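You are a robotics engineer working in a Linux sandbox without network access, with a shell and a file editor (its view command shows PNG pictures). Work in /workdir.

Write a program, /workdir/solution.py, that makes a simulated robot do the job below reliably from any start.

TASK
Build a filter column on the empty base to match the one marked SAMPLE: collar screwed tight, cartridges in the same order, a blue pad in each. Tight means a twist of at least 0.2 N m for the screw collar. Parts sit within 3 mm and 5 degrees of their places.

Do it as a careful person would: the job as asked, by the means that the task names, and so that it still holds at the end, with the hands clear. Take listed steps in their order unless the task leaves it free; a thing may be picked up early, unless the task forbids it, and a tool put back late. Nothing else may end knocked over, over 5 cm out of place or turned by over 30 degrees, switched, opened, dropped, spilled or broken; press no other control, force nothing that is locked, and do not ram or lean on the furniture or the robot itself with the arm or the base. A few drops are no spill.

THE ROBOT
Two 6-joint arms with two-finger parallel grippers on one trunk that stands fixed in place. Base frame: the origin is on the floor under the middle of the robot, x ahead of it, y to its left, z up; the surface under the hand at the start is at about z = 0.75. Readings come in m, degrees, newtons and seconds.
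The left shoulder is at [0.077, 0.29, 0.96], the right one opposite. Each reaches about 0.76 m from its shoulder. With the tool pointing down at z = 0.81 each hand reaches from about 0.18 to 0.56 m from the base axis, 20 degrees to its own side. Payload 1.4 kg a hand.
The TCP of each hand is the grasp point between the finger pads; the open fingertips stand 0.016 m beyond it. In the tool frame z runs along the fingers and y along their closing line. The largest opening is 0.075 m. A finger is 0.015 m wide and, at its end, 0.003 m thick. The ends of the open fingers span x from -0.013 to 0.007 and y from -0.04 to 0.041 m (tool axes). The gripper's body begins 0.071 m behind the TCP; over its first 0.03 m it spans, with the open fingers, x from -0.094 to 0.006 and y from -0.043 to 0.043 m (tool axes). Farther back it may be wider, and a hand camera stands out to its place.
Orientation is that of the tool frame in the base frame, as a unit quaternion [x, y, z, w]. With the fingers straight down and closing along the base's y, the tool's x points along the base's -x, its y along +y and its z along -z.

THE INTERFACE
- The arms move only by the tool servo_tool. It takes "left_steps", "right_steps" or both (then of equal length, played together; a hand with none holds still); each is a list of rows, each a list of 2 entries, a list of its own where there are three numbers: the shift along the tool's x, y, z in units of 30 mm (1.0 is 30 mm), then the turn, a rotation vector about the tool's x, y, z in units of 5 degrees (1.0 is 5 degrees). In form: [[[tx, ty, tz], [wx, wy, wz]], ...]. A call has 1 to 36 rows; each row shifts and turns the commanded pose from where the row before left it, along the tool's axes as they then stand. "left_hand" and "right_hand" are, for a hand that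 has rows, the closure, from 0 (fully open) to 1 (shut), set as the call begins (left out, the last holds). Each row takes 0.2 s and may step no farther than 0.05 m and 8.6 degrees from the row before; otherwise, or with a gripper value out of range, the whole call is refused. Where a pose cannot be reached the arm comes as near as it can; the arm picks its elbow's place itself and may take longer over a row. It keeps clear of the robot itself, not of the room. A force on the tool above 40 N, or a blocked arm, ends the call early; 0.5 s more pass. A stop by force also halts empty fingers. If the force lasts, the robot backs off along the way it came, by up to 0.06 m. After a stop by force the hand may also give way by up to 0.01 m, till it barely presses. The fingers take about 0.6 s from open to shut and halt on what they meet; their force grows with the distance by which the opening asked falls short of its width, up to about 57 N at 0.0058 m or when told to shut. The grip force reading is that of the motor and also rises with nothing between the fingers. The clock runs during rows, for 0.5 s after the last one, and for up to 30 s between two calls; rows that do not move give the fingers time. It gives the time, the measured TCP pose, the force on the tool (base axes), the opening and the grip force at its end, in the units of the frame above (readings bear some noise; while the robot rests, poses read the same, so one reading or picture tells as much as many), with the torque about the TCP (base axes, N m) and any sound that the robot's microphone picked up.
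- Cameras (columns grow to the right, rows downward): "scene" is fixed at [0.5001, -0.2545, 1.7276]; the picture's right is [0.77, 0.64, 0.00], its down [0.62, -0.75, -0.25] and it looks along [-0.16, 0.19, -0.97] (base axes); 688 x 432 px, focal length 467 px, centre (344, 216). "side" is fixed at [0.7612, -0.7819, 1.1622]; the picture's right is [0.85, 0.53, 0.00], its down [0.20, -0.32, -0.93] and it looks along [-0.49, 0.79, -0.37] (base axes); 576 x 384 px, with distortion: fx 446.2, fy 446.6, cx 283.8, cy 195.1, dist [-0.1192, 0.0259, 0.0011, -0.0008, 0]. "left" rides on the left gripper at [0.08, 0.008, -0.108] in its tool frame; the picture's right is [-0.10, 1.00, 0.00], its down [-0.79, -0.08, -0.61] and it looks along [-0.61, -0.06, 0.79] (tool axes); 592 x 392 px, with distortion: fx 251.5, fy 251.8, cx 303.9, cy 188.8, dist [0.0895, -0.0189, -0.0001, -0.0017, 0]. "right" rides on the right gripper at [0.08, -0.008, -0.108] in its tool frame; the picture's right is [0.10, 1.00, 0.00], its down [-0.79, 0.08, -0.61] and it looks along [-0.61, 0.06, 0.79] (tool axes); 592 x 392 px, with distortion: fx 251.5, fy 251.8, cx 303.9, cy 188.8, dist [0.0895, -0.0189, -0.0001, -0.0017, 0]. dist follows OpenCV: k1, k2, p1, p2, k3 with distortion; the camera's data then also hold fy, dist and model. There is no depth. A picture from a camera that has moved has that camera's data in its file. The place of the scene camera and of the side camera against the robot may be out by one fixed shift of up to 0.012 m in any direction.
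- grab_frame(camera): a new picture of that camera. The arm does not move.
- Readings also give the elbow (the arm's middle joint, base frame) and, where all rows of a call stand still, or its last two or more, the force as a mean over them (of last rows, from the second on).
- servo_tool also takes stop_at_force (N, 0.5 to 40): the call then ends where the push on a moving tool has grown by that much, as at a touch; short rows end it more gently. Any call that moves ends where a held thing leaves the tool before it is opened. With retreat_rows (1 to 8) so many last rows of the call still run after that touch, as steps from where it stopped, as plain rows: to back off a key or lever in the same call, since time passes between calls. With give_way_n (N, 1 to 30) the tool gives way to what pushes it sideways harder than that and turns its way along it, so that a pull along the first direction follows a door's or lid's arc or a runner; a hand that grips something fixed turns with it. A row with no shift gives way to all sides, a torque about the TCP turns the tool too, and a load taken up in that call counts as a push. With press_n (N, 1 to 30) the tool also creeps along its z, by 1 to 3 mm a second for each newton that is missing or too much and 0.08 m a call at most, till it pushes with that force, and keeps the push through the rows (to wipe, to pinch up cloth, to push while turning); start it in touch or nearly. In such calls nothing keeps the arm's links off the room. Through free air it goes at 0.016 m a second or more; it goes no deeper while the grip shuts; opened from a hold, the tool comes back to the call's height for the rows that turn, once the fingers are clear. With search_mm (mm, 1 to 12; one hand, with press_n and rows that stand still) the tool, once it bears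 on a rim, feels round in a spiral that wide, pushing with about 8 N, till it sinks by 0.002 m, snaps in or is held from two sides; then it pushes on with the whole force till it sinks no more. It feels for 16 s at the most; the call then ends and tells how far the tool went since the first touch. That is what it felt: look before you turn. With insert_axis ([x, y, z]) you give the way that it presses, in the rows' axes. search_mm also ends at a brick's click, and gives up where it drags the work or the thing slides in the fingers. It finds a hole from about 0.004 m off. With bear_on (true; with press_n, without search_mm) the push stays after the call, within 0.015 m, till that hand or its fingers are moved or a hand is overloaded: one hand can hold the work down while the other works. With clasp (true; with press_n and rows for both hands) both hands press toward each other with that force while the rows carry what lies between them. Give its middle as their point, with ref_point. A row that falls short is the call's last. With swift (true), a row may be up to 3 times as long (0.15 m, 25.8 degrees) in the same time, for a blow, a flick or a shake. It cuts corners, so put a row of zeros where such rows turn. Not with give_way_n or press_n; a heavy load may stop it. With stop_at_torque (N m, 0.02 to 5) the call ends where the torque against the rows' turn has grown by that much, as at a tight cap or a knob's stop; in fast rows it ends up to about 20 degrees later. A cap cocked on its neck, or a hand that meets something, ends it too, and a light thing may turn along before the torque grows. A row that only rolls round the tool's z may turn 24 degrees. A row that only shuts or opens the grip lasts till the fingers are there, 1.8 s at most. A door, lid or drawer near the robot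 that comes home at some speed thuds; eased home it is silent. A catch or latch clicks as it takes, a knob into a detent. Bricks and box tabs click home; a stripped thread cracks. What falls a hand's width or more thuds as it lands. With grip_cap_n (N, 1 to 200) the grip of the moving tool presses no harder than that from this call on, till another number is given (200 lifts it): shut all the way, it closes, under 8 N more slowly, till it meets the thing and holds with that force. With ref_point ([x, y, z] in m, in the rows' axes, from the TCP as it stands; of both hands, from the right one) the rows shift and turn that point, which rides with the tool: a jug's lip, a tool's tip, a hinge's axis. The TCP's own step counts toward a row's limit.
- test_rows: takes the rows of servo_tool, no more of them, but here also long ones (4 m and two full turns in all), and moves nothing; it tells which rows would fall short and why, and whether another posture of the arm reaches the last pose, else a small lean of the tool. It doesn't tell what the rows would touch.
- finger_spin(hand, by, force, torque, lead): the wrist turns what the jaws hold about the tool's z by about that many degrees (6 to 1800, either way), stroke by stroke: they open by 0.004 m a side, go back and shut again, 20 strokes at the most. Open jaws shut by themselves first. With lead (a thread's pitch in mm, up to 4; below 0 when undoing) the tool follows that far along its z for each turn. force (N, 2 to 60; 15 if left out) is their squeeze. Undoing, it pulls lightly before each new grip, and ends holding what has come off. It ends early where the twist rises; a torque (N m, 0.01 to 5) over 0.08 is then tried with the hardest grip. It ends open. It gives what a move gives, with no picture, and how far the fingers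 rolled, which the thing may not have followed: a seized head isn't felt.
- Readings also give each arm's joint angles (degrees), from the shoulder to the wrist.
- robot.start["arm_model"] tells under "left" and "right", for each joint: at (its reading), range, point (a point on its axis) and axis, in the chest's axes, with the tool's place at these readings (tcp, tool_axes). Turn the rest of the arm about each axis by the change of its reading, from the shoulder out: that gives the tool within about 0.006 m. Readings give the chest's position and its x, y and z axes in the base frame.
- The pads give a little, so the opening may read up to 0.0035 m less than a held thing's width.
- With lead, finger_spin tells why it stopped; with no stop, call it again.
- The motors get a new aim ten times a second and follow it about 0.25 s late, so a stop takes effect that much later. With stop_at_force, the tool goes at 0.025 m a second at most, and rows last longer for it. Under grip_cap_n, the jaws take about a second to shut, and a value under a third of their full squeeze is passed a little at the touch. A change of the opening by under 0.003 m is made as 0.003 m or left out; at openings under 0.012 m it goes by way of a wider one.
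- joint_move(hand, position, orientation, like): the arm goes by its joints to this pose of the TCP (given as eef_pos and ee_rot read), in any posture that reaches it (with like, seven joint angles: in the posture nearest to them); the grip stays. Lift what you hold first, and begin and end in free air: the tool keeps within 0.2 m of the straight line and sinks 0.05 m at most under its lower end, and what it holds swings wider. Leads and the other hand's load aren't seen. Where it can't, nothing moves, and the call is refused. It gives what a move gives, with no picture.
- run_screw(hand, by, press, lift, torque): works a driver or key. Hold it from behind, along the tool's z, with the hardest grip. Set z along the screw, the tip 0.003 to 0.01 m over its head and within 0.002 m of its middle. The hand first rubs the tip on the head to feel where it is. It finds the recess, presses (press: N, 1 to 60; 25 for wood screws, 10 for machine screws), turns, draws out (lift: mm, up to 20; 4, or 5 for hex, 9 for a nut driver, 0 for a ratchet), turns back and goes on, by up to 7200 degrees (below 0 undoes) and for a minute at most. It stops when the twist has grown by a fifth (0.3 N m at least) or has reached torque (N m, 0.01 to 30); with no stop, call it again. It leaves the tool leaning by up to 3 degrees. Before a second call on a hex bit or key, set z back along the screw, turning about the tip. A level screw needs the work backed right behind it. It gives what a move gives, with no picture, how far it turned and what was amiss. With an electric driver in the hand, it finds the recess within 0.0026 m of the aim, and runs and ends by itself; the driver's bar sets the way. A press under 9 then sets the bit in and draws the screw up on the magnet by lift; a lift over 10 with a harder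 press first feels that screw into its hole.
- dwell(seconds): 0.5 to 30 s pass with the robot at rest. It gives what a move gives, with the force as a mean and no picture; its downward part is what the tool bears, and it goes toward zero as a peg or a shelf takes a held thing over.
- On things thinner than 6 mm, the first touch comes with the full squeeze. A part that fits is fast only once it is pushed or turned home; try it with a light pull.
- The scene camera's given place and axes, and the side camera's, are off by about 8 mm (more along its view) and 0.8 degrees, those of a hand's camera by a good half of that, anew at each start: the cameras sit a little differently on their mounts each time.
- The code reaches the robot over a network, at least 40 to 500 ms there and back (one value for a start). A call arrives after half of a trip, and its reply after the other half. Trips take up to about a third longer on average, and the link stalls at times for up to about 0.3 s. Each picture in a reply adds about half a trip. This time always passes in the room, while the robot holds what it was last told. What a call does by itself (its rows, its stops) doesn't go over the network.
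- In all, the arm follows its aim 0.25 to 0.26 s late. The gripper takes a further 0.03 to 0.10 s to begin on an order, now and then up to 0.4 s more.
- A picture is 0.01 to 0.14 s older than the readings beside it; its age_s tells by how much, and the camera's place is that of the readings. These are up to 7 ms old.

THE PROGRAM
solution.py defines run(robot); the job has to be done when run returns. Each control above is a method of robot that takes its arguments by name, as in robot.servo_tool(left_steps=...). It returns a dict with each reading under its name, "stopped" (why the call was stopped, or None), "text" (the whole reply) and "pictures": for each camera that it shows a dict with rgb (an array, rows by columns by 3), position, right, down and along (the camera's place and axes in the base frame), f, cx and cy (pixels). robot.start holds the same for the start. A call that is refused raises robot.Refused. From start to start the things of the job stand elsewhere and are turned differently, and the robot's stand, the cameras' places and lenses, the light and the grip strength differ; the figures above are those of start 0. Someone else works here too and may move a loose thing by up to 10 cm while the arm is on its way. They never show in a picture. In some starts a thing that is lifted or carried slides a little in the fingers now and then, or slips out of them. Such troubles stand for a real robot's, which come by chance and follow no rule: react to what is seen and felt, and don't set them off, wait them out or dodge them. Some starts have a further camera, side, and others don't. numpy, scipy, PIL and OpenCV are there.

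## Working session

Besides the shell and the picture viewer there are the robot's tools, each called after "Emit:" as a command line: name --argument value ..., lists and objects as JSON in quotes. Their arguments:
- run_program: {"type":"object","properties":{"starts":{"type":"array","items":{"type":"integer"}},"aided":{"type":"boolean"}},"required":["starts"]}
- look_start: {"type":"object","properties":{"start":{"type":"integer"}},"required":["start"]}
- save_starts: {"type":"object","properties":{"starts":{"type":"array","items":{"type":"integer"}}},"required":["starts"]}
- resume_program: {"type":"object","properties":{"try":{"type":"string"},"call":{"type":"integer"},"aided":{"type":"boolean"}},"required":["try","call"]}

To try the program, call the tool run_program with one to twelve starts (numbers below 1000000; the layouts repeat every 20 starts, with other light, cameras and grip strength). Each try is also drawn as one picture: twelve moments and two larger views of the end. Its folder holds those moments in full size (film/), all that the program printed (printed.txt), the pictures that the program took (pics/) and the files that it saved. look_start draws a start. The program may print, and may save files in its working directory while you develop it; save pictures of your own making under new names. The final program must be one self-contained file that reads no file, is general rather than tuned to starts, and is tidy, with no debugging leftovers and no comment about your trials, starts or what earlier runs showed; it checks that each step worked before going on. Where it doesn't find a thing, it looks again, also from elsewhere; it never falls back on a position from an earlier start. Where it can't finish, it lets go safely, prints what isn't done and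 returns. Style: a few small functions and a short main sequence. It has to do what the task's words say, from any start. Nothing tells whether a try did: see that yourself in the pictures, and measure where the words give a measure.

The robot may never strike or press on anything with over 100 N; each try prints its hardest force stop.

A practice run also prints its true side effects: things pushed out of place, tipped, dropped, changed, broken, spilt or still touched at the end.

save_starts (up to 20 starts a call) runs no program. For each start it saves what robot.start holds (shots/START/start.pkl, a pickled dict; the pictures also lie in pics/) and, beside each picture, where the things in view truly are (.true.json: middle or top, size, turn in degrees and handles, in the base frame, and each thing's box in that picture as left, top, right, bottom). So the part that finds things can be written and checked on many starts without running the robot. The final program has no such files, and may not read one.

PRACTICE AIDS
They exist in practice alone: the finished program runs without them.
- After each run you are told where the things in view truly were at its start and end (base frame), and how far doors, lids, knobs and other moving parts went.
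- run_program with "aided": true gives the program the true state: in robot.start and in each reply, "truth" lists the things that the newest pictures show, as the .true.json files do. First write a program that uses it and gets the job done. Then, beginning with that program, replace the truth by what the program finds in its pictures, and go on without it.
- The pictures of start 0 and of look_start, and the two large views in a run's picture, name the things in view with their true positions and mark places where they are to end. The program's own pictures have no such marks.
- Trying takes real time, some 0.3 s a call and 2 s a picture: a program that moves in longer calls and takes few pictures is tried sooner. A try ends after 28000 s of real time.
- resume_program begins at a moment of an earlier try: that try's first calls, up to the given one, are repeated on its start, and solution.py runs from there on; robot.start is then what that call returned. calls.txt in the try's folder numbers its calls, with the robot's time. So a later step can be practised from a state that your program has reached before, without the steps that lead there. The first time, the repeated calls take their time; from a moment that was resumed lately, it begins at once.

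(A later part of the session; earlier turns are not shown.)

Emit:
run_program --starts '[205,207,212,213,214,215,216,217,218,219]'

```text
start 205: the program ran to its end; ended at 890 s after 565 calls; force stops 0; side effects: none; picture: runs/034_start205/film.png
truly, at the start (base frame, m): column base middle [0.484, -0.029, 0.778], turned 66.0 degrees; quartz cartridge middle [0.417, -0.22, 0.772], turned -121.0 degrees; strainer pad middle [0.449, 0.127, 0.754], turned 142.0 degrees; carbon cartridge middle [0.396, -0.15, 0.772], turned 175.0 degrees; strainer pad middle [0.366, 0.13, 0.754], turned 121.0 degrees; porcelain cartridge middle [0.479, -0.326, 0.772], turned 33.0 degrees; strainer pad middle [0.57, 0.104, 0.754], turned -117.0 degrees; granite cartridge middle [0.507, -0.182, 0.772], turned -142.0 degrees; strainer pad middle [0.435, 0.266, 0.754], turned -38.0 degrees; filling hopper middle [0.36, -0.029, 0.769], turned 89.0 degrees; dust cover middle [0.587, -0.224, 0.762], turned 107.0 degrees; screw collar middle [0.366, 0.047, 0.761], turned -86.0 degrees; sample column middle [0.545, 0.205, 0.88], turned -90.0 degrees; porcelain sand sachet middle [0.675, -0.34, 0.758]
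truly, at the end (base frame, m): column base middle [0.482, -0.03, 0.778], turned 64.0 degrees; quartz cartridge middle [0.482, -0.03, 0.832], turned -62.0 degrees; strainer pad middle [0.481, -0.031, 0.912], turned 123.0 degrees; carbon cartridge middle [0.481, -0.031, 0.868], turned -177.0 degrees; strainer pad middle [0.482, -0.03, 0.84], turned 101.0 degrees; porcelain cartridge middle [0.481, -0.031, 0.904], turned 63.0 degrees; strainer pad middle [0.48, -0.03, 0.948], turned -175.0 degrees; granite cartridge middle [0.481, -0.031, 0.94], turned -122.0 degrees; strainer pad middle [0.481, -0.029, 0.876], turned -66.0 degrees; filling hopper middle [0.481, -0.031, 0.973], turned 80.0 degrees; dust cover middle [0.482, -0.032, 0.997], turned 126.0 degrees; screw collar middle [0.482, -0.03, 0.807], turned 67.0 degrees; sample column middle [0.545, 0.205, 0.88], turned -90.0 degrees
truly, parts that move: lamp button slides from 0 (shut) to 3 (open) mm: -0 at the start, -0 to -0 on the way, -0 at the end; lamp head turns from 0 (shut) to 45 (open) degrees: -0 at the start, -0 to -0 on the way, -0 at the end
The column is built.

start 207: the program ran to its end; ended at 1035 s after 614 calls; force stops 0; side effects: none; picture: runs/034_start207/film.png
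truly, at the start (base frame, m): column base middle [0.527, -0.135, 0.778], turned -167.0 degrees; quartz cartridge middle [0.423, -0.24, 0.772], turned -174.0 degrees; strainer pad middle [0.4, 0.001, 0.754], turned 75.0 degrees; carbon cartridge middle [0.365, -0.331, 0.772], turned 15.0 degrees; strainer pad middle [0.645, 0.042, 0.754], turned -161.0 degrees; porcelain cartridge middle [0.507, -0.243, 0.772], turned -173.0 degrees; strainer pad middle [0.38, 0.201, 0.754], turned -139.0 degrees; granite cartridge middle [0.406, -0.442, 0.772], turned -75.0 degrees; strainer pad middle [0.384, 0.118, 0.754], turned -98.0 degrees; filling hopper middle [0.537, 0.001, 0.769], turned -4.0 degrees; dust cover middle [0.458, -0.337, 0.762], turned 22.0 degrees; screw collar middle [0.396, -0.137, 0.761], turned -45.0 degrees; sample column middle [0.545, 0.105, 0.88], turned -90.0 degrees
truly, at the end (base frame, m): column base middle [0.526, -0.136, 0.778], turned -169.0 degrees; quartz cartridge middle [0.526, -0.136, 0.832], turned -164.0 degrees; strainer pad middle [0.526, -0.136, 0.876], turned 54.0 degrees; carbon cartridge middle [0.526, -0.135, 0.868], turned 45.0 degrees; strainer pad middle [0.525, -0.135, 0.948], turned 139.0 degrees; porcelain cartridge middle [0.526, -0.135, 0.904], turned -143.0 degrees; strainer pad middle [0.525, -0.134, 0.912], turned -179.0 degrees; granite cartridge middle [0.526, -0.135, 0.94], turned -35.0 degrees; strainer pad middle [0.526, -0.135, 0.84], turned -127.0 degrees; filling hopper middle [0.525, -0.136, 0.973], turned -35.0 degrees; dust cover middle [0.525, -0.136, 0.997], turned 52.0 degrees; screw collar middle [0.526, -0.136, 0.807], turned 107.0 degrees
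truly, parts that move: lamp button slides from 0 (shut) to 3 (open) mm: -0 at the start, -0 to -0 on the way, -0 at the end; lamp head turns from 0 (shut) to 45 (open) degrees: -0 at the start, -0 to -0 on the way, -0 at the end
Mishap: the collar is not where it was.
The column is built.

start 212: the program ran to its end; ended at 1154 s after 691 calls; force stops 0; side effects: none; picture: runs/034_start212/film.png
truly, at the start (base frame, m): column base middle [0.589, -0.092, 0.778], turned -69.0 degrees; quartz cartridge middle [0.377, -0.324, 0.772], turned -178.0 degrees; strainer pad middle [0.495, 0.054, 0.754], turned 20.0 degrees; carbon cartridge middle [0.38, -0.221, 0.772], turned 102.0 degrees; strainer pad middle [0.362, 0.341, 0.754], turned -33.0 degrees; porcelain cartridge middle [0.524, -0.227, 0.772], turned 128.0 degrees; strainer pad middle [0.568, 0.129, 0.754], turned 63.0 degrees; granite cartridge middle [0.449, -0.16, 0.772], turned -116.0 degrees; strainer pad middle [0.374, 0.279, 0.754], turned -17.0 degrees; filling hopper middle [0.484, 0.138, 0.769], turned -104.0 degrees; dust cover middle [0.455, -0.061, 0.762], turned 5.0 degrees; screw collar middle [0.381, 0.052, 0.761], turned 69.0 degrees; sample column middle [0.488, 0.272, 0.88], turned -70.0 degrees
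truly, at the end (base frame, m): column base middle [0.589, -0.092, 0.778], turned -70.0 degrees; quartz cartridge middle [0.588, -0.092, 0.832], turned -158.0 degrees; strainer pad middle [0.588, -0.091, 0.912], turned -1.0 degrees; carbon cartridge middle [0.588, -0.091, 0.868], turned 111.0 degrees; strainer pad middle [0.588, -0.091, 0.876], turned -73.0 degrees; porcelain cartridge middle [0.589, -0.091, 0.904], turned 137.0 degrees; strainer pad middle [0.588, -0.092, 0.84], turned 7.0 degrees; granite cartridge middle [0.588, -0.091, 0.94], turned -115.0 degrees; strainer pad middle [0.588, -0.092, 0.948], turned -58.0 degrees; filling hopper middle [0.588, -0.091, 0.973], turned -134.0 degrees; dust cover middle [0.588, -0.091, 0.997], turned -5.0 degrees; screw collar middle [0.589, -0.092, 0.807], turned -141.0 degrees; sample column middle [0.488, 0.272, 0.88], turned -70.0 degrees
truly, parts that move: lamp button slides from 0 (shut) to 3 (open) mm: -0 at the start, -0 to -0 on the way, -0 at the end; lamp head turns from 0 (shut) to 45 (open) degrees: -0 at the start, -0 to -0 on the way, -0 at the end
Mishap: the right arm was stopped: stopped in row 11 (right hand): the held thing left the tool; the commanded pose is now the measured one.
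The column is built.

start 213: the program ran to its end; ended at 995 s after 594 calls; force stops 0; side effects: none; picture: runs/034_start213/film.png
truly, at the start (base frame, m): column base middle [0.54, -0.172, 0.778], turned -91.0 degrees; quartz cartridge middle [0.555, -0.376, 0.772], turned 121.0 degrees; strainer pad middle [0.382, -0.112, 0.754], turned 3.0 degrees; carbon cartridge middle [0.419, -0.385, 0.772], turned -166.0 degrees; strainer pad middle [0.456, 0.21, 0.754], turned -17.0 degrees; porcelain cartridge middle [0.428, -0.302, 0.772], turned -94.0 degrees; strainer pad middle [0.391, 0.134, 0.754], turned -116.0 degrees; granite cartridge middle [0.506, -0.455, 0.772], turned -126.0 degrees; strainer pad middle [0.637, -0.145, 0.754], turned -85.0 degrees; filling hopper middle [0.533, -0.3, 0.769], turned 178.0 degrees; dust cover middle [0.423, -0.193, 0.762], turned -102.0 degrees; screw collar middle [0.475, -0.049, 0.761], turned -146.0 degrees; sample column middle [0.511, 0.088, 0.88], turned -93.0 degrees
truly, at the end (base frame, m): column base middle [0.541, -0.174, 0.778], turned -94.0 degrees; quartz cartridge middle [0.541, -0.174, 0.832], turned -179.0 degrees; strainer pad middle [0.542, -0.174, 0.84], turned -7.0 degrees; carbon cartridge middle [0.541, -0.174, 0.868], turned -159.0 degrees; strainer pad middle [0.54, -0.174, 0.912], turned -34.0 degrees; porcelain cartridge middle [0.54, -0.174, 0.904], turned -73.0 degrees; strainer pad middle [0.541, -0.175, 0.876], turned -149.0 degrees; granite cartridge middle [0.54, -0.174, 0.94], turned -86.0 degrees; strainer pad middle [0.637, -0.145, 0.754], turned -85.0 degrees; filling hopper middle [0.533, -0.3, 0.769], turned 178.0 degrees; dust cover middle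 [0.423, -0.193, 0.762], turned -102.0 degrees; screw collar middle [0.541, -0.174, 0.807], turned 7.0 degrees
truly, parts that move: lamp button slides from 0 (shut) to 3 (open) mm: -0 at the start, -0 to -0 on the way, -0 at the end
Mishap: the right arm was stopped: stopped in row 10 (right hand): the held thing left the tool; the commanded pose is now the measured one.
Stopped, because no pad was found within reach. Not done: its pad, the hopper, the cover.

start 214: the program ran to its end; ended at 1225 s after 666 calls; force stops 0; side effects: none; picture: runs/034_start214/film.png
truly, at the start (base frame, m): column base middle [0.587, 0.05, 0.778], turned 71.0 degrees; quartz cartridge middle [0.414, -0.195, 0.772], turned 172.0 degrees; strainer pad middle [0.466, 0.144, 0.754], turned 51.0 degrees; carbon cartridge middle [0.424, -0.086, 0.772], turned 143.0 degrees; strainer pad middle [0.411, 0.296, 0.754], turned 88.0 degrees; porcelain cartridge middle [0.522, -0.112, 0.772], turned 94.0 degrees; strainer pad middle [0.387, 0.085, 0.754], turned -126.0 degrees; granite cartridge middle [0.496, -0.291, 0.772], turned 13.0 degrees; strainer pad middle [0.416, 0.222, 0.754], turned -69.0 degrees; filling hopper middle [0.571, 0.183, 0.769], turned 159.0 degrees; dust cover middle [0.527, -0.182, 0.762], turned 86.0 degrees; screw collar middle [0.448, 0.012, 0.761], turned -7.0 degrees; sample column middle [0.542, 0.302, 0.88], turned -92.0 degrees
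truly, at the end (base frame, m): column base middle [0.587, 0.05, 0.778], turned 70.0 degrees; quartz cartridge middle [0.587, 0.05, 0.832], turned -178.0 degrees; strainer pad middle [0.587, 0.05, 0.948], turned 43.0 degrees; carbon cartridge middle [0.587, 0.049, 0.868], turned 143.0 degrees; strainer pad middle [0.587, 0.05, 0.876], turned 56.0 degrees; porcelain cartridge middle [0.587, 0.05, 0.904], turned 73.0 degrees; strainer pad middle [0.586, 0.05, 0.912], turned -129.0 degrees; granite cartridge middle [0.587, 0.05, 0.94], turned 43.0 degrees; strainer pad middle [0.586, 0.05, 0.84], turned -87.0 degrees; filling hopper middle [0.588, 0.05, 0.973], turned 130.0 degrees; dust cover middle [0.587, 0.05, 0.997], turned 107.0 degrees; screw collar middle [0.587, 0.05, 0.807], turned 157.0 degrees; sample column middle [0.542, 0.302, 0.88], turned -92.0 degrees
truly, parts that move: lamp button slides from 0 (shut) to 3 (open) mm: -0 at the start, -0 to -0 on the way, -0 at the end; lamp head turns from 0 (shut) to 45 (open) degrees: -0 at the start, -0 to -0 on the way, -0 at the end
The column is built.

start 215: the program ran to its end; ended at 784 s after 365 calls; force stops 0; side effects: none; picture: runs/034_start215/film.png
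truly, at the start (base frame, m): column base middle [0.639, -0.164, 0.778], turned 76.0 degrees; quartz cartridge middle [0.53, -0.238, 0.772], turned 93.0 degrees; strainer pad middle [0.402, 0.078, 0.754], turned -137.0 degrees; carbon cartridge middle [0.566, -0.309, 0.772], turned 45.0 degrees; strainer pad middle [0.668, -0.026, 0.754], turned 54.0 degrees; porcelain cartridge middle [0.484, -0.46, 0.772], turned -52.0 degrees; strainer pad middle [0.441, 0.201, 0.754], turned 85.0 degrees; granite cartridge middle [0.555, -0.437, 0.772], turned -16.0 degrees; strainer pad middle [0.588, -0.031, 0.754], turned 34.0 degrees; filling hopper middle [0.49, -0.129, 0.769], turned 22.0 degrees; dust cover middle [0.404, -0.304, 0.762], turned -119.0 degrees; screw collar middle [0.442, -0.033, 0.761], turned 26.0 degrees; sample column middle [0.513, 0.099, 0.88], turned -100.0 degrees
truly, at the end (base frame, m): column base middle [0.639, -0.164, 0.778], turned 76.0 degrees; quartz cartridge middle [0.53, -0.238, 0.772], turned 93.0 degrees; strainer pad middle [0.402, 0.078, 0.754], turned -137.0 degrees; carbon cartridge middle [0.566, -0.309, 0.772], turned 45.0 degrees; strainer pad middle [0.668, -0.026, 0.754], turned 54.0 degrees; porcelain cartridge middle [0.484, -0.46, 0.772], turned -52.0 degrees; strainer pad middle [0.441, 0.201, 0.754], turned 85.0 degrees; granite cartridge middle [0.555, -0.437, 0.772], turned -16.0 degrees; strainer pad middle [0.588, -0.031, 0.754], turned 34.0 degrees; filling hopper middle [0.49, -0.129, 0.769], turned 22.0 degrees; dust cover middle [0.404, -0.304, 0.762], turned -119.0 degrees; screw collar middle [0.639, -0.164, 0.809], turned 18.0 degrees
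truly, parts that move: lamp button slides from 0 (shut) to 3 (open) mm: -0 at the start, -0 to -0 on the way, -0 at the end
Mishap: the right arm was stopped: stopped in row 3 (right hand): the arm was blocked; the commanded pose is now the measured one.
Mishap: the right arm was stopped: stopped in row 3 (right hand): the arm was blocked; the commanded pose is now the measured one.
Mishap: the right arm was stopped: stopped in row 4 (right hand): the arm was blocked; the commanded pose is now the measured one.
Mishap: the right arm was stopped: stopped in row 3 (right hand): the arm was blocked; the commanded pose is now the measured one.
Mishap: the right arm was stopped: stopped in row 3 (right hand): the arm was blocked; the commanded pose is now the measured one.
Mishap: the right arm was stopped: stopped in row 3 (right hand): the arm was blocked; the commanded pose is now the measured one.
Stopped, because there were too many mishaps. Not done: tightening the collar, the green cartridge, its pad, the black cartridge, its pad, the yellow cartridge, its pad, the white cartridge, its pad, the hopper, the cover.

start 216: the program ran to its end; ended at 1056 s after 577 calls; force stops 0; side effects: none; picture: runs/034_start216/film.png
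truly, at the start (base frame, m): column base middle [0.495, -0.159, 0.778], turned -69.0 degrees; quartz cartridge middle [0.511, -0.463, 0.772], turned -136.0 degrees; strainer pad middle [0.63, -0.079, 0.754], turned -86.0 degrees; carbon cartridge middle [0.543, -0.301, 0.772], turned 104.0 degrees; strainer pad middle [0.394, 0.069, 0.754], turned 48.0 degrees; porcelain cartridge middle [0.452, -0.039, 0.772], turned -31.0 degrees; strainer pad middle [0.65, -0.237, 0.754], turned 177.0 degrees; granite cartridge middle [0.469, -0.334, 0.772], turned 174.0 degrees; strainer pad middle [0.467, 0.041, 0.754], turned 93.0 degrees; filling hopper middle [0.525, -0.035, 0.769], turned -90.0 degrees; dust cover middle [0.362, -0.149, 0.762], turned 10.0 degrees; screw collar middle [0.374, -0.034, 0.761], turned 163.0 degrees; sample column middle [0.521, 0.151, 0.88], turned -78.0 degrees
truly, at the end (base frame, m): column base middle [0.495, -0.158, 0.778], turned -70.0 degrees; quartz cartridge middle [0.495, -0.158, 0.832], turned -97.0 degrees; strainer pad middle [0.495, -0.159, 0.84], turned -125.0 degrees; carbon cartridge middle [0.496, -0.158, 0.868], turned 124.0 degrees; strainer pad middle [0.496, -0.158, 0.876], turned 17.0 degrees; porcelain cartridge middle [0.495, -0.159, 0.904], turned -40.0 degrees; strainer pad middle [0.496, -0.158, 0.948], turned -173.0 degrees; granite cartridge middle [0.496, -0.159, 0.94], turned -167.0 degrees; strainer pad middle [0.495, -0.159, 0.912], turned 71.0 degrees; filling hopper middle [0.496, -0.159, 0.973], turned -100.0 degrees; dust cover middle [0.496, -0.159, 0.997], turned 0.0 degrees; screw collar middle [0.495, -0.158, 0.807], turned -17.0 degrees
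truly, parts that move: lamp button slides from 0 (shut) to 3 (open) mm: -0 at the start, -0 to -0 on the way, -0 at the end; lamp head turns from 0 (shut) to 45 (open) degrees: -0 at the start, -0 to -0 on the way, -0 at the end
The column is built.

start 217: the program ran to its end; ended at 1076 s after 640 calls; force stops 0; side effects: none; picture: runs/034_start217/film.png
truly, at the start (base frame, m): column base middle [0.577, -0.07, 0.778], turned -87.0 degrees; quartz cartridge middle [0.485, -0.326, 0.772], turned -132.0 degrees; strainer pad middle [0.487, 0.155, 0.754], turned -123.0 degrees; carbon cartridge middle [0.481, -0.097, 0.772], turned -77.0 degrees; strainer pad middle [0.42, 0.096, 0.754], turned -90.0 degrees; porcelain cartridge middle [0.518, -0.253, 0.772], turned 3.0 degrees; strainer pad middle [0.413, -0.052, 0.754], turned -53.0 degrees; granite cartridge middle [0.487, -0.17, 0.772], turned 28.0 degrees; strainer pad middle [0.47, 0.24, 0.754], turned -104.0 degrees; filling hopper middle [0.624, 0.07, 0.769], turned -175.0 degrees; dust cover middle [0.593, -0.174, 0.762], turned -84.0 degrees; screw collar middle [0.529, 0.041, 0.761], turned 39.0 degrees; sample column middle [0.595, 0.205, 0.88], turned -90.0 degrees
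truly, at the end (base frame, m): column base middle [0.578, -0.07, 0.778], turned -87.0 degrees; quartz cartridge middle [0.577, -0.07, 0.832], turned -131.0 degrees; strainer pad middle [0.577, -0.071, 0.912], turned -152.0 degrees; carbon cartridge middle [0.577, -0.07, 0.868], turned -123.0 degrees; strainer pad middle [0.578, -0.071, 0.876], turned -122.0 degrees; porcelain cartridge middle [0.577, -0.07, 0.904], turned 12.0 degrees; strainer pad middle [0.577, -0.071, 0.948], turned -59.0 degrees; granite cartridge middle [0.576, -0.07, 0.94], turned 31.0 degrees; strainer pad middle [0.576, -0.07, 0.84], turned -126.0 degrees; filling hopper middle [0.577, -0.07, 0.973], turned 170.0 degrees; dust cover middle [0.577, -0.071, 0.997], turned -105.0 degrees; screw collar middle [0.578, -0.07, 0.807], turned -148.0 degrees
truly, parts that move: lamp button slides from 0 (shut) to 3 (open) mm: -0 at the start, -0 to -0 on the way, -0 at the end; lamp head turns from 0 (shut) to 45 (open) degrees: -0 at the start, -0 to -0 on the way, -0 at the end
Mishap: the pad is not where it was.
The column is built.

start 218: the program ran to its end; ended at 922 s after 566 calls; force stops 0; side effects: none; picture: runs/034_start218/film.png
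truly, at the start (base frame, m): column base middle [0.514, -0.101, 0.778], turned -98.0 degrees; quartz cartridge middle [0.431, -0.405, 0.772], turned -29.0 degrees; strainer pad middle [0.605, 0.052, 0.754], turned 163.0 degrees; carbon cartridge middle [0.41, 0.039, 0.772], turned -111.0 degrees; strainer pad middle [0.43, 0.13, 0.754], turned -145.0 degrees; porcelain cartridge middle [0.495, -0.28, 0.772], turned -9.0 degrees; strainer pad middle [0.645, -0.137, 0.754], turned -92.0 degrees; granite cartridge middle [0.515, -0.417, 0.772], turned -10.0 degrees; strainer pad middle [0.506, 0.251, 0.754], turned -149.0 degrees; filling hopper middle [0.594, -0.242, 0.769], turned 18.0 degrees; dust cover middle [0.375, -0.138, 0.762], turned -141.0 degrees; screw collar middle [0.381, -0.237, 0.761], turned 171.0 degrees; sample column middle [0.537, 0.153, 0.88], turned -91.0 degrees; porcelain sand sachet middle [0.675, -0.39, 0.758]
truly, at the end (base frame, m): column base middle [0.515, -0.101, 0.778], turned -99.0 degrees; quartz cartridge middle [0.514, -0.101, 0.832], turned 10.0 degrees; strainer pad middle [0.513, -0.102, 0.948], turned 156.0 degrees; carbon cartridge middle [0.514, -0.101, 0.868], turned -130.0 degrees; strainer pad middle [0.514, -0.101, 0.876], turned -153.0 degrees; porcelain cartridge middle [0.514, -0.101, 0.904], turned 11.0 degrees; strainer pad middle [0.513, -0.101, 0.912], turned -100.0 degrees; granite cartridge middle [0.513, -0.101, 0.94], turned 21.0 degrees; strainer pad middle [0.514, -0.101, 0.84], turned -160.0 degrees; filling hopper middle [0.513, -0.101, 0.973], turned 28.0 degrees; dust cover middle [0.513, -0.101, 0.997], turned -151.0 degrees; screw collar middle [0.515, -0.101, 0.807], turned 1.0 degrees
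truly, parts that move: lamp button slides from 0 (shut) to 3 (open) mm: -0 at the start, -0 to -0 on the way, -0 at the end; lamp head turns from 0 (shut) to 45 (open) degrees: -0 at the start, -0 to -0 on the way, -0 at the end
The column is built.

start 219: the program ran to its end; ended at 1089 s after 722 calls; force stops 0; side effects: none; picture: runs/034_start219/film.png
truly, at the start (base frame, m): column base middle [0.513, -0.119, 0.778], turned -92.0 degrees; quartz cartridge middle [0.417, -0.385, 0.772], turned 173.0 degrees; strainer pad middle [0.343, 0.09, 0.754], turned -93.0 degrees; carbon cartridge middle [0.503, -0.409, 0.772], turned 20.0 degrees; strainer pad middle [0.438, 0.073, 0.754], turned 75.0 degrees; porcelain cartridge middle [0.467, -0.274, 0.772], turned 149.0 degrees; strainer pad middle [0.579, 0.063, 0.754], turned 132.0 degrees; granite cartridge middle [0.355, -0.216, 0.772], turned 171.0 degrees; strainer pad middle [0.38, 0.192, 0.754], turned 17.0 degrees; filling hopper middle [0.447, -0.012, 0.769], turned 157.0 degrees; dust cover middle [0.349, -0.121, 0.762], turned -4.0 degrees; screw collar middle [0.342, -0.018, 0.761], turned -117.0 degrees; sample column middle [0.489, 0.174, 0.88], turned -84.0 degrees; porcelain sand sachet middle [0.625, -0.39, 0.758]
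truly, at the end (base frame, m): column base middle [0.514, -0.12, 0.778], turned -93.0 degrees; quartz cartridge middle [0.513, -0.12, 0.832], turned -157.0 degrees; strainer pad middle [0.514, -0.12, 0.84], turned -124.0 degrees; carbon cartridge middle [0.513, -0.12, 0.868], turned 53.0 degrees; strainer pad middle [0.512, -0.12, 0.876], turned 31.0 degrees; porcelain cartridge middle [0.512, -0.121, 0.904], turned 165.0 degrees; strainer pad middle [0.511, -0.121, 0.948], turned 150.0 degrees; granite cartridge middle [0.512, -0.121, 0.94], turned 167.0 degrees; strainer pad middle [0.512, -0.122, 0.912], turned 8.0 degrees; filling hopper middle [0.512, -0.122, 0.973], turned 140.0 degrees; dust cover middle [0.512, -0.122, 0.997], turned -15.0 degrees; screw collar middle [0.514, -0.12, 0.807], turned 45.0 degrees; sample column middle [0.489, 0.174, 0.88], turned -84.0 degrees; porcelain sand sachet middle [0.625, -0.39, 0.758]
truly, parts that move: lamp button slides from 0 (shut) to 3 (open) mm: -0 at the start, -0 to -0 on the way, -0 at the end; lamp head turns from 0 (shut) to 45 (open) degrees: -0 at the start, -0 to -0 on the way, -0 at the end
Mishap: the cartridge does not go in.
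The column is built.
```

```bash
cd /workdir/dev; ./mk.sh core.py fit.py find.py plan.py act.py harness.py job.py; head -5 ../runs/034_start215/calls.txt | cut -c1-200; grep -n -i 'blocked' ../runs/034_start215/calls.txt | cut -c1-200 | head -3; ls ../runs/034_start219 | head
```

```text
1 2.6 s servo_tool
2 7.1 s servo_tool
3 9.9 s servo_tool
4 12.6 s servo_tool
5 12.8 s grab_frame
calls.txt
film
film.png
pics
printed.txt
solution.py
```

Emit:
run_program --starts '[213,215,219]'

```text
start 213: the program ran to its end; ended at 853 s after 526 calls; force stops 0; side effects: none; picture: runs/035_start213/film.png
truly, at the start (base frame, m): column base middle [0.54, -0.172, 0.778], turned -91.0 degrees; quartz cartridge middle [0.555, -0.376, 0.772], turned 121.0 degrees; strainer pad middle [0.382, -0.112, 0.754], turned 3.0 degrees; carbon cartridge middle [0.419, -0.385, 0.772], turned -166.0 degrees; strainer pad middle [0.456, 0.21, 0.754], turned -17.0 degrees; porcelain cartridge middle [0.428, -0.302, 0.772], turned -94.0 degrees; strainer pad middle [0.391, 0.134, 0.754], turned -116.0 degrees; granite cartridge middle [0.506, -0.455, 0.772], turned -126.0 degrees; strainer pad middle [0.637, -0.145, 0.754], turned -85.0 degrees; filling hopper middle [0.533, -0.3, 0.769], turned 178.0 degrees; dust cover middle [0.423, -0.193, 0.762], turned -102.0 degrees; screw collar middle [0.475, -0.049, 0.761], turned -146.0 degrees; sample column middle [0.511, 0.088, 0.88], turned -93.0 degrees
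truly, at the end (base frame, m): column base middle [0.54, -0.173, 0.778], turned -93.0 degrees; quartz cartridge middle [0.54, -0.173, 0.832], turned -179.0 degrees; strainer pad middle [0.54, -0.173, 0.84], turned -14.0 degrees; carbon cartridge middle [0.54, -0.173, 0.868], turned -149.0 degrees; strainer pad middle [0.54, -0.172, 0.912], turned -36.0 degrees; porcelain cartridge middle [0.541, -0.173, 0.904], turned -75.0 degrees; strainer pad middle [0.541, -0.173, 0.876], turned -148.0 degrees; granite cartridge middle [0.541, -0.173, 0.94], turned -83.0 degrees; strainer pad middle [0.637, -0.145, 0.754], turned -85.0 degrees; filling hopper middle [0.533, -0.3, 0.769], turned 178.0 degrees; dust cover middle [0.423, -0.193, 0.762], turned -102.0 degrees; screw collar middle [0.54, -0.173, 0.807], turned 11.0 degrees
truly, parts that move: lamp button slides from 0 (shut) to 3 (open) mm: -0 at the start, -0 to -0 on the way, -0 at the end
Stopped, because no pad was found within reach. Not done: its pad, the hopper, the cover.

start 215: the program ran to its end; ended at 793 s after 377 calls; force stops 0; side effects: none; picture: runs/035_start215/film.png
truly, at the start (base frame, m): column base middle [0.639, -0.164, 0.778], turned 76.0 degrees; quartz cartridge middle [0.53, -0.238, 0.772], turned 93.0 degrees; strainer pad middle [0.402, 0.078, 0.754], turned -137.0 degrees; carbon cartridge middle [0.566, -0.309, 0.772], turned 45.0 degrees; strainer pad middle [0.668, -0.026, 0.754], turned 54.0 degrees; porcelain cartridge middle [0.484, -0.46, 0.772], turned -52.0 degrees; strainer pad middle [0.441, 0.201, 0.754], turned 85.0 degrees; granite cartridge middle [0.555, -0.437, 0.772], turned -16.0 degrees; strainer pad middle [0.588, -0.031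, 0.754], turned 34.0 degrees; filling hopper middle [0.49, -0.129, 0.769], turned 22.0 degrees; dust cover middle [0.404, -0.304, 0.762], turned -119.0 degrees; screw collar middle [0.442, -0.033, 0.761], turned 26.0 degrees; sample column middle [0.513, 0.099, 0.88], turned -100.0 degrees
truly, at the end (base frame, m): column base middle [0.639, -0.164, 0.778], turned 76.0 degrees; quartz cartridge middle [0.53, -0.238, 0.772], turned 93.0 degrees; strainer pad middle [0.402, 0.078, 0.754], turned -137.0 degrees; carbon cartridge middle [0.566, -0.309, 0.772], turned 45.0 degrees; strainer pad middle [0.668, -0.026, 0.754], turned 54.0 degrees; porcelain cartridge middle [0.484, -0.46, 0.772], turned -52.0 degrees; strainer pad middle [0.441, 0.201, 0.754], turned 85.0 degrees; granite cartridge middle [0.555, -0.437, 0.772], turned -16.0 degrees; strainer pad middle [0.588, -0.031, 0.754], turned 34.0 degrees; filling hopper middle [0.49, -0.129, 0.769], turned 22.0 degrees; dust cover middle [0.404, -0.304, 0.762], turned -119.0 degrees; screw collar middle [0.639, -0.164, 0.808], turned -52.0 degrees
truly, parts that move: lamp button slides from 0 (shut) to 3 (open) mm: -0 at the start, -0 to -0 on the way, -0 at the end
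Mishap: the right arm was stopped: stopped in row 3 (right hand): the arm was blocked; the commanded pose is now the measured one.
Mishap: the right arm was stopped: stopped in row 3 (right hand): the arm was blocked; the commanded pose is now the measured one.
Mishap: the right arm was stopped: stopped in row 3 (right hand): the arm was blocked; the commanded pose is now the measured one.
Mishap: the right arm was stopped: stopped in row 3 (right hand): the arm was blocked; the commanded pose is now the measured one.
Mishap: the right arm was stopped: stopped in row 3 (right hand): the arm was blocked; the commanded pose is now the measured one.
Mishap: the right arm was stopped: stopped in row 3 (right hand): the arm was blocked; the commanded pose is now the measured one.
Stopped, because there were too many mishaps. Not done: tightening the collar, the green cartridge, its pad, the black cartridge, its pad, the yellow cartridge, its pad, the white cartridge, its pad, the hopper, the cover.

start 219: the program ran to its end; ended at 974 s after 627 calls; force stops 0; side effects: none; picture: runs/035_start219/film.png
truly, at the start (base frame, m): column base middle [0.513, -0.119, 0.778], turned -92.0 degrees; quartz cartridge middle [0.417, -0.385, 0.772], turned 173.0 degrees; strainer pad middle [0.343, 0.09, 0.754], turned -93.0 degrees; carbon cartridge middle [0.503, -0.409, 0.772], turned 20.0 degrees; strainer pad middle [0.438, 0.073, 0.754], turned 75.0 degrees; porcelain cartridge middle [0.467, -0.274, 0.772], turned 149.0 degrees; strainer pad middle [0.579, 0.063, 0.754], turned 132.0 degrees; granite cartridge middle [0.355, -0.216, 0.772], turned 171.0 degrees; strainer pad middle [0.38, 0.192, 0.754], turned 17.0 degrees; filling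 hopper middle [0.447, -0.012, 0.769], turned 157.0 degrees; dust cover middle [0.349, -0.121, 0.762], turned -4.0 degrees; screw collar middle [0.342, -0.018, 0.761], turned -117.0 degrees; sample column middle [0.489, 0.174, 0.88], turned -84.0 degrees; porcelain sand sachet middle [0.625, -0.39, 0.758]
truly, at the end (base frame, m): column base middle [0.515, -0.12, 0.778], turned -94.0 degrees; quartz cartridge middle [0.514, -0.12, 0.832], turned -157.0 degrees; strainer pad middle [0.514, -0.121, 0.84], turned -123.0 degrees; carbon cartridge middle [0.514, -0.12, 0.868], turned 51.0 degrees; strainer pad middle [0.515, -0.121, 0.876], turned 33.0 degrees; porcelain cartridge middle [0.515, -0.12, 0.904], turned 168.0 degrees; strainer pad middle [0.514, -0.121, 0.948], turned 151.0 degrees; granite cartridge middle [0.514, -0.12, 0.94], turned -164.0 degrees; strainer pad middle [0.514, -0.121, 0.912], turned 9.0 degrees; filling hopper middle [0.514, -0.12, 0.973], turned 138.0 degrees; dust cover middle [0.513, -0.121, 0.997], turned -15.0 degrees; screw collar middle [0.515, -0.12, 0.807], turned 36.0 degrees; sample column middle [0.489, 0.174, 0.88], turned -84.0 degrees; porcelain sand sachet middle [0.625, -0.39, 0.758]
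truly, parts that move: lamp button slides from 0 (shut) to 3 (open) mm: -0 at the start, -0 to -0 on the way, -0 at the end; lamp head turns from 0 (shut) to 45 (open) degrees: -0 at the start, -0 to -0 on the way, -0 at the end
Mishap: the cartridge is not where it was.
The column is built.
```

```bash
cd /workdir; ls runs | tail -8; grep -vE '   d |band|refind' runs/035_start213/notes.txt | cut -c1-150 | tail -60
```

```text
034_start215
034_start216
034_start217
034_start218
034_start219
035_start213
035_start215
035_start219
[298]   top cartridge 1.78 [0.27 0.34 0.  ]
[299]   line [-1.59  0.13 -3.1 ]
[300]   hold cartridge 40.5 [13.46  0.64 36.19] 1.28 1.28 [-0.    0.   -0.01] 0.0 
[300]   top cartridge 1.84 [-0.   -0.06  0.  ]
[313]  insert (0, 0) [-1.77 -0.32 -6.87] depth 7.5 [1.82 0.71] [-13.2, -3.1, 0.5]
[318]  sits cartridge 1.31 -0.04 True False [-1.19  0.03  0.74] [0.37 0.29]
[318] fetch pad None [0.39 0.14 0.75] right cost 0.5 yaw 50 pitch 25.0 False 484.8
[321]  confirm pad None True [2.28] [-0.92  0.04  0.  ]
[323]  over 2.33 [-0.06 -0.5   0.  ] [ 2.04 -0.9  -1.34]
[330]  at [-1.66 -0.39 -1.87] [-0.17  0.66  0.41]
[333]   hold pad 28.1 [ 3.61  0.64 18.95] 1.51 1.85 [-0.43 -0.02  2.1 ] 2.1 [0.33]
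[335]   hold pad 28.1 [ 3.13  0.62 16.86] 2.13 2.13 [0.   0.   0.12] 0.0 
[335]   top cartridge 1.20 [-0.94  0.14  0.  ]
[336]   line [-0.95 -0.01 -2.25]
[337]   hold pad 28.1 [ 3.07  0.62 16.76] 2.27 2.27 [-0.    0.   -0.05] 0.0 
[337]   top cartridge 1.22 [-0.04  0.1   0.  ]
[352]  insert (0, 0) [ 0.7  -0.76  3.4 ] depth -3.5 [0.35 0.34] [0.5, 0.3, 2.2]
[357]  sits pad 1.54 0.16 True False [ 2.69  0.61 -1.8 ] [ 0.57 -1.15]
[357] fetch cartridge yellow [ 0.43 -0.29  0.75] right cost 0.5 yaw 0 pitch 25.0 False 542.0
[360]  confirm cartridge yellow True [1.62] [-0.13 -0.19  0.  ]
[362]  over 1.54 [-0.54 -0.1   0.  ] [-3.43  0.55 -3.95]
[371]  at [-0.84  1.97 -0.43] [-0.03  0.35  0.47]
[374]   hold cartridge 40.8 [13.25  0.62 30.2 ] 1.41 1.43 [0.31 0.01 0.25] -0.3 [0.65]
[376]   hold cartridge 40.8 [12.87  0.64 30.1 ] 1.51 1.51 [ 0.    0.   -0.53] 0.0 
[376]   top cartridge 1.42 [-0.14 -0.11  0.  ]
[377]   line [-1.74 -0.57 -6.3 ]
[378]   hold cartridge 40.8 [13.09  0.64 30.59] 1.72 1.72 [-0.    0.   -0.05] -0.0 
[378]   top cartridge 1.42 [ 0.24 -0.    0.  ]
[389]  insert (0, 0) [-0.56 -0.77 -7.42] depth 7.5 [1.51 0.72] [-5.6, -1.7, 0.9]
[394]  sits cartridge 1.52 -0.10 True False [ 0.63 -0.58  0.42] [-0.13  0.04]
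[394] fetch pad None [0.45 0.22 0.75] right cost 2.3 yaw 40 pitch 45.0 False 594.4
[397]  confirm pad None True [2.05] [0.97 1.13 0.  ]
[399]  over 1.97 [1.91 2.03 0.  ] [-0.48 -1.89 -1.18]
[408]  at [ 0.5  -0.62 -1.63] [ 0.09 -0.21  0.13]
[411]   hold pad 27.0 [ 7.27  0.64 17.68] 2.77 2.82 [-0.68  0.01  0.16] 0.1 [0.88]
[413]   hold pad 27.0 [ 7.63  0.65 17.09] 2.29 2.29 [-0.    0.    0.63] 0.0 
[413]   top cartridge 1.59 [1.75 0.17 0.  ]
[414]   line [-0.94 -0.98 -3.57]
[415]   hold pad 27.0 [ 7.18  0.65 16.64] 2.15 2.15 [-0.    0.    0.07] 0.0 
[415]   top cartridge 1.51 [0.53 0.21 0.  ]
[425]  insert (0, 0) [ 0.05 -0.48  0.41] depth -2.0 [ 1.26 -0.13] [-3.6, -0.4, 0.7]
[430]  sits pad 1.86 0.17 True False [-1.13  1.52 -0.75] [1.29 0.12]
[430] fetch cartridge white [ 0.51 -0.45  0.75] right cost 0.7 yaw -20 pitch 30.0 False 650.4
[433]  confirm cartridge white True [0.99] [-0.64 -0.05  0.  ]
[435]  over 1.08 [-0.33 -0.06  0.  ] [-2.85  1.22 -4.54]
[441]  at [ 0.38 -0.49 -0.3 ] [0.01 0.03 0.1 ]
[444]   hold cartridge 40.8 [16.69  0.65 28.45] 1.15 1.17 [-0.38  0.01  0.7 ] 0.5 [0.78]
[446]   hold cartridge 40.5 [16.67  0.66 27.66] 0.86 0.86 [ 0.   -0.   -6.32] 0.0 
[446]   top cartridge 1.54 [-2.25  0.22  0.  ]
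[447]   line [-1.    0.3  -5.37]
[448]   hold cartridge 40.5 [19.87  0.66 33.11] 0.99 0.99 [-0.    0.    0.05] 0.0 
[448]   top cartridge 1.66 [-0.06 -0.02  0.  ]
[467]  insert (0, 0) [ 0.92 -0.61 -6.16] depth 7.5 [1.82 0.98] [-8.0, -1.6, 1.5]
[472]  sits cartridge 0.99 -0.06 True False [ 1.36 -0.47  0.88] [-0.25 -0.63]
[472] fetch pad None [ 0.64 -0.13  0.75] right cost inf yaw -170 pitch 15.0 True 708.9
[495] fetch pad None [ 0.64 -0.13  0.75] right cost inf yaw -170 pitch 15.0 True 755.4
[518] fetch pad None [ 0.64 -0.13  0.75] right cost inf yaw -170 pitch 15.0 True 819.1
[518] FAILURE no pad was found within reach
[526] done 842.1
[526] cpu 75
```

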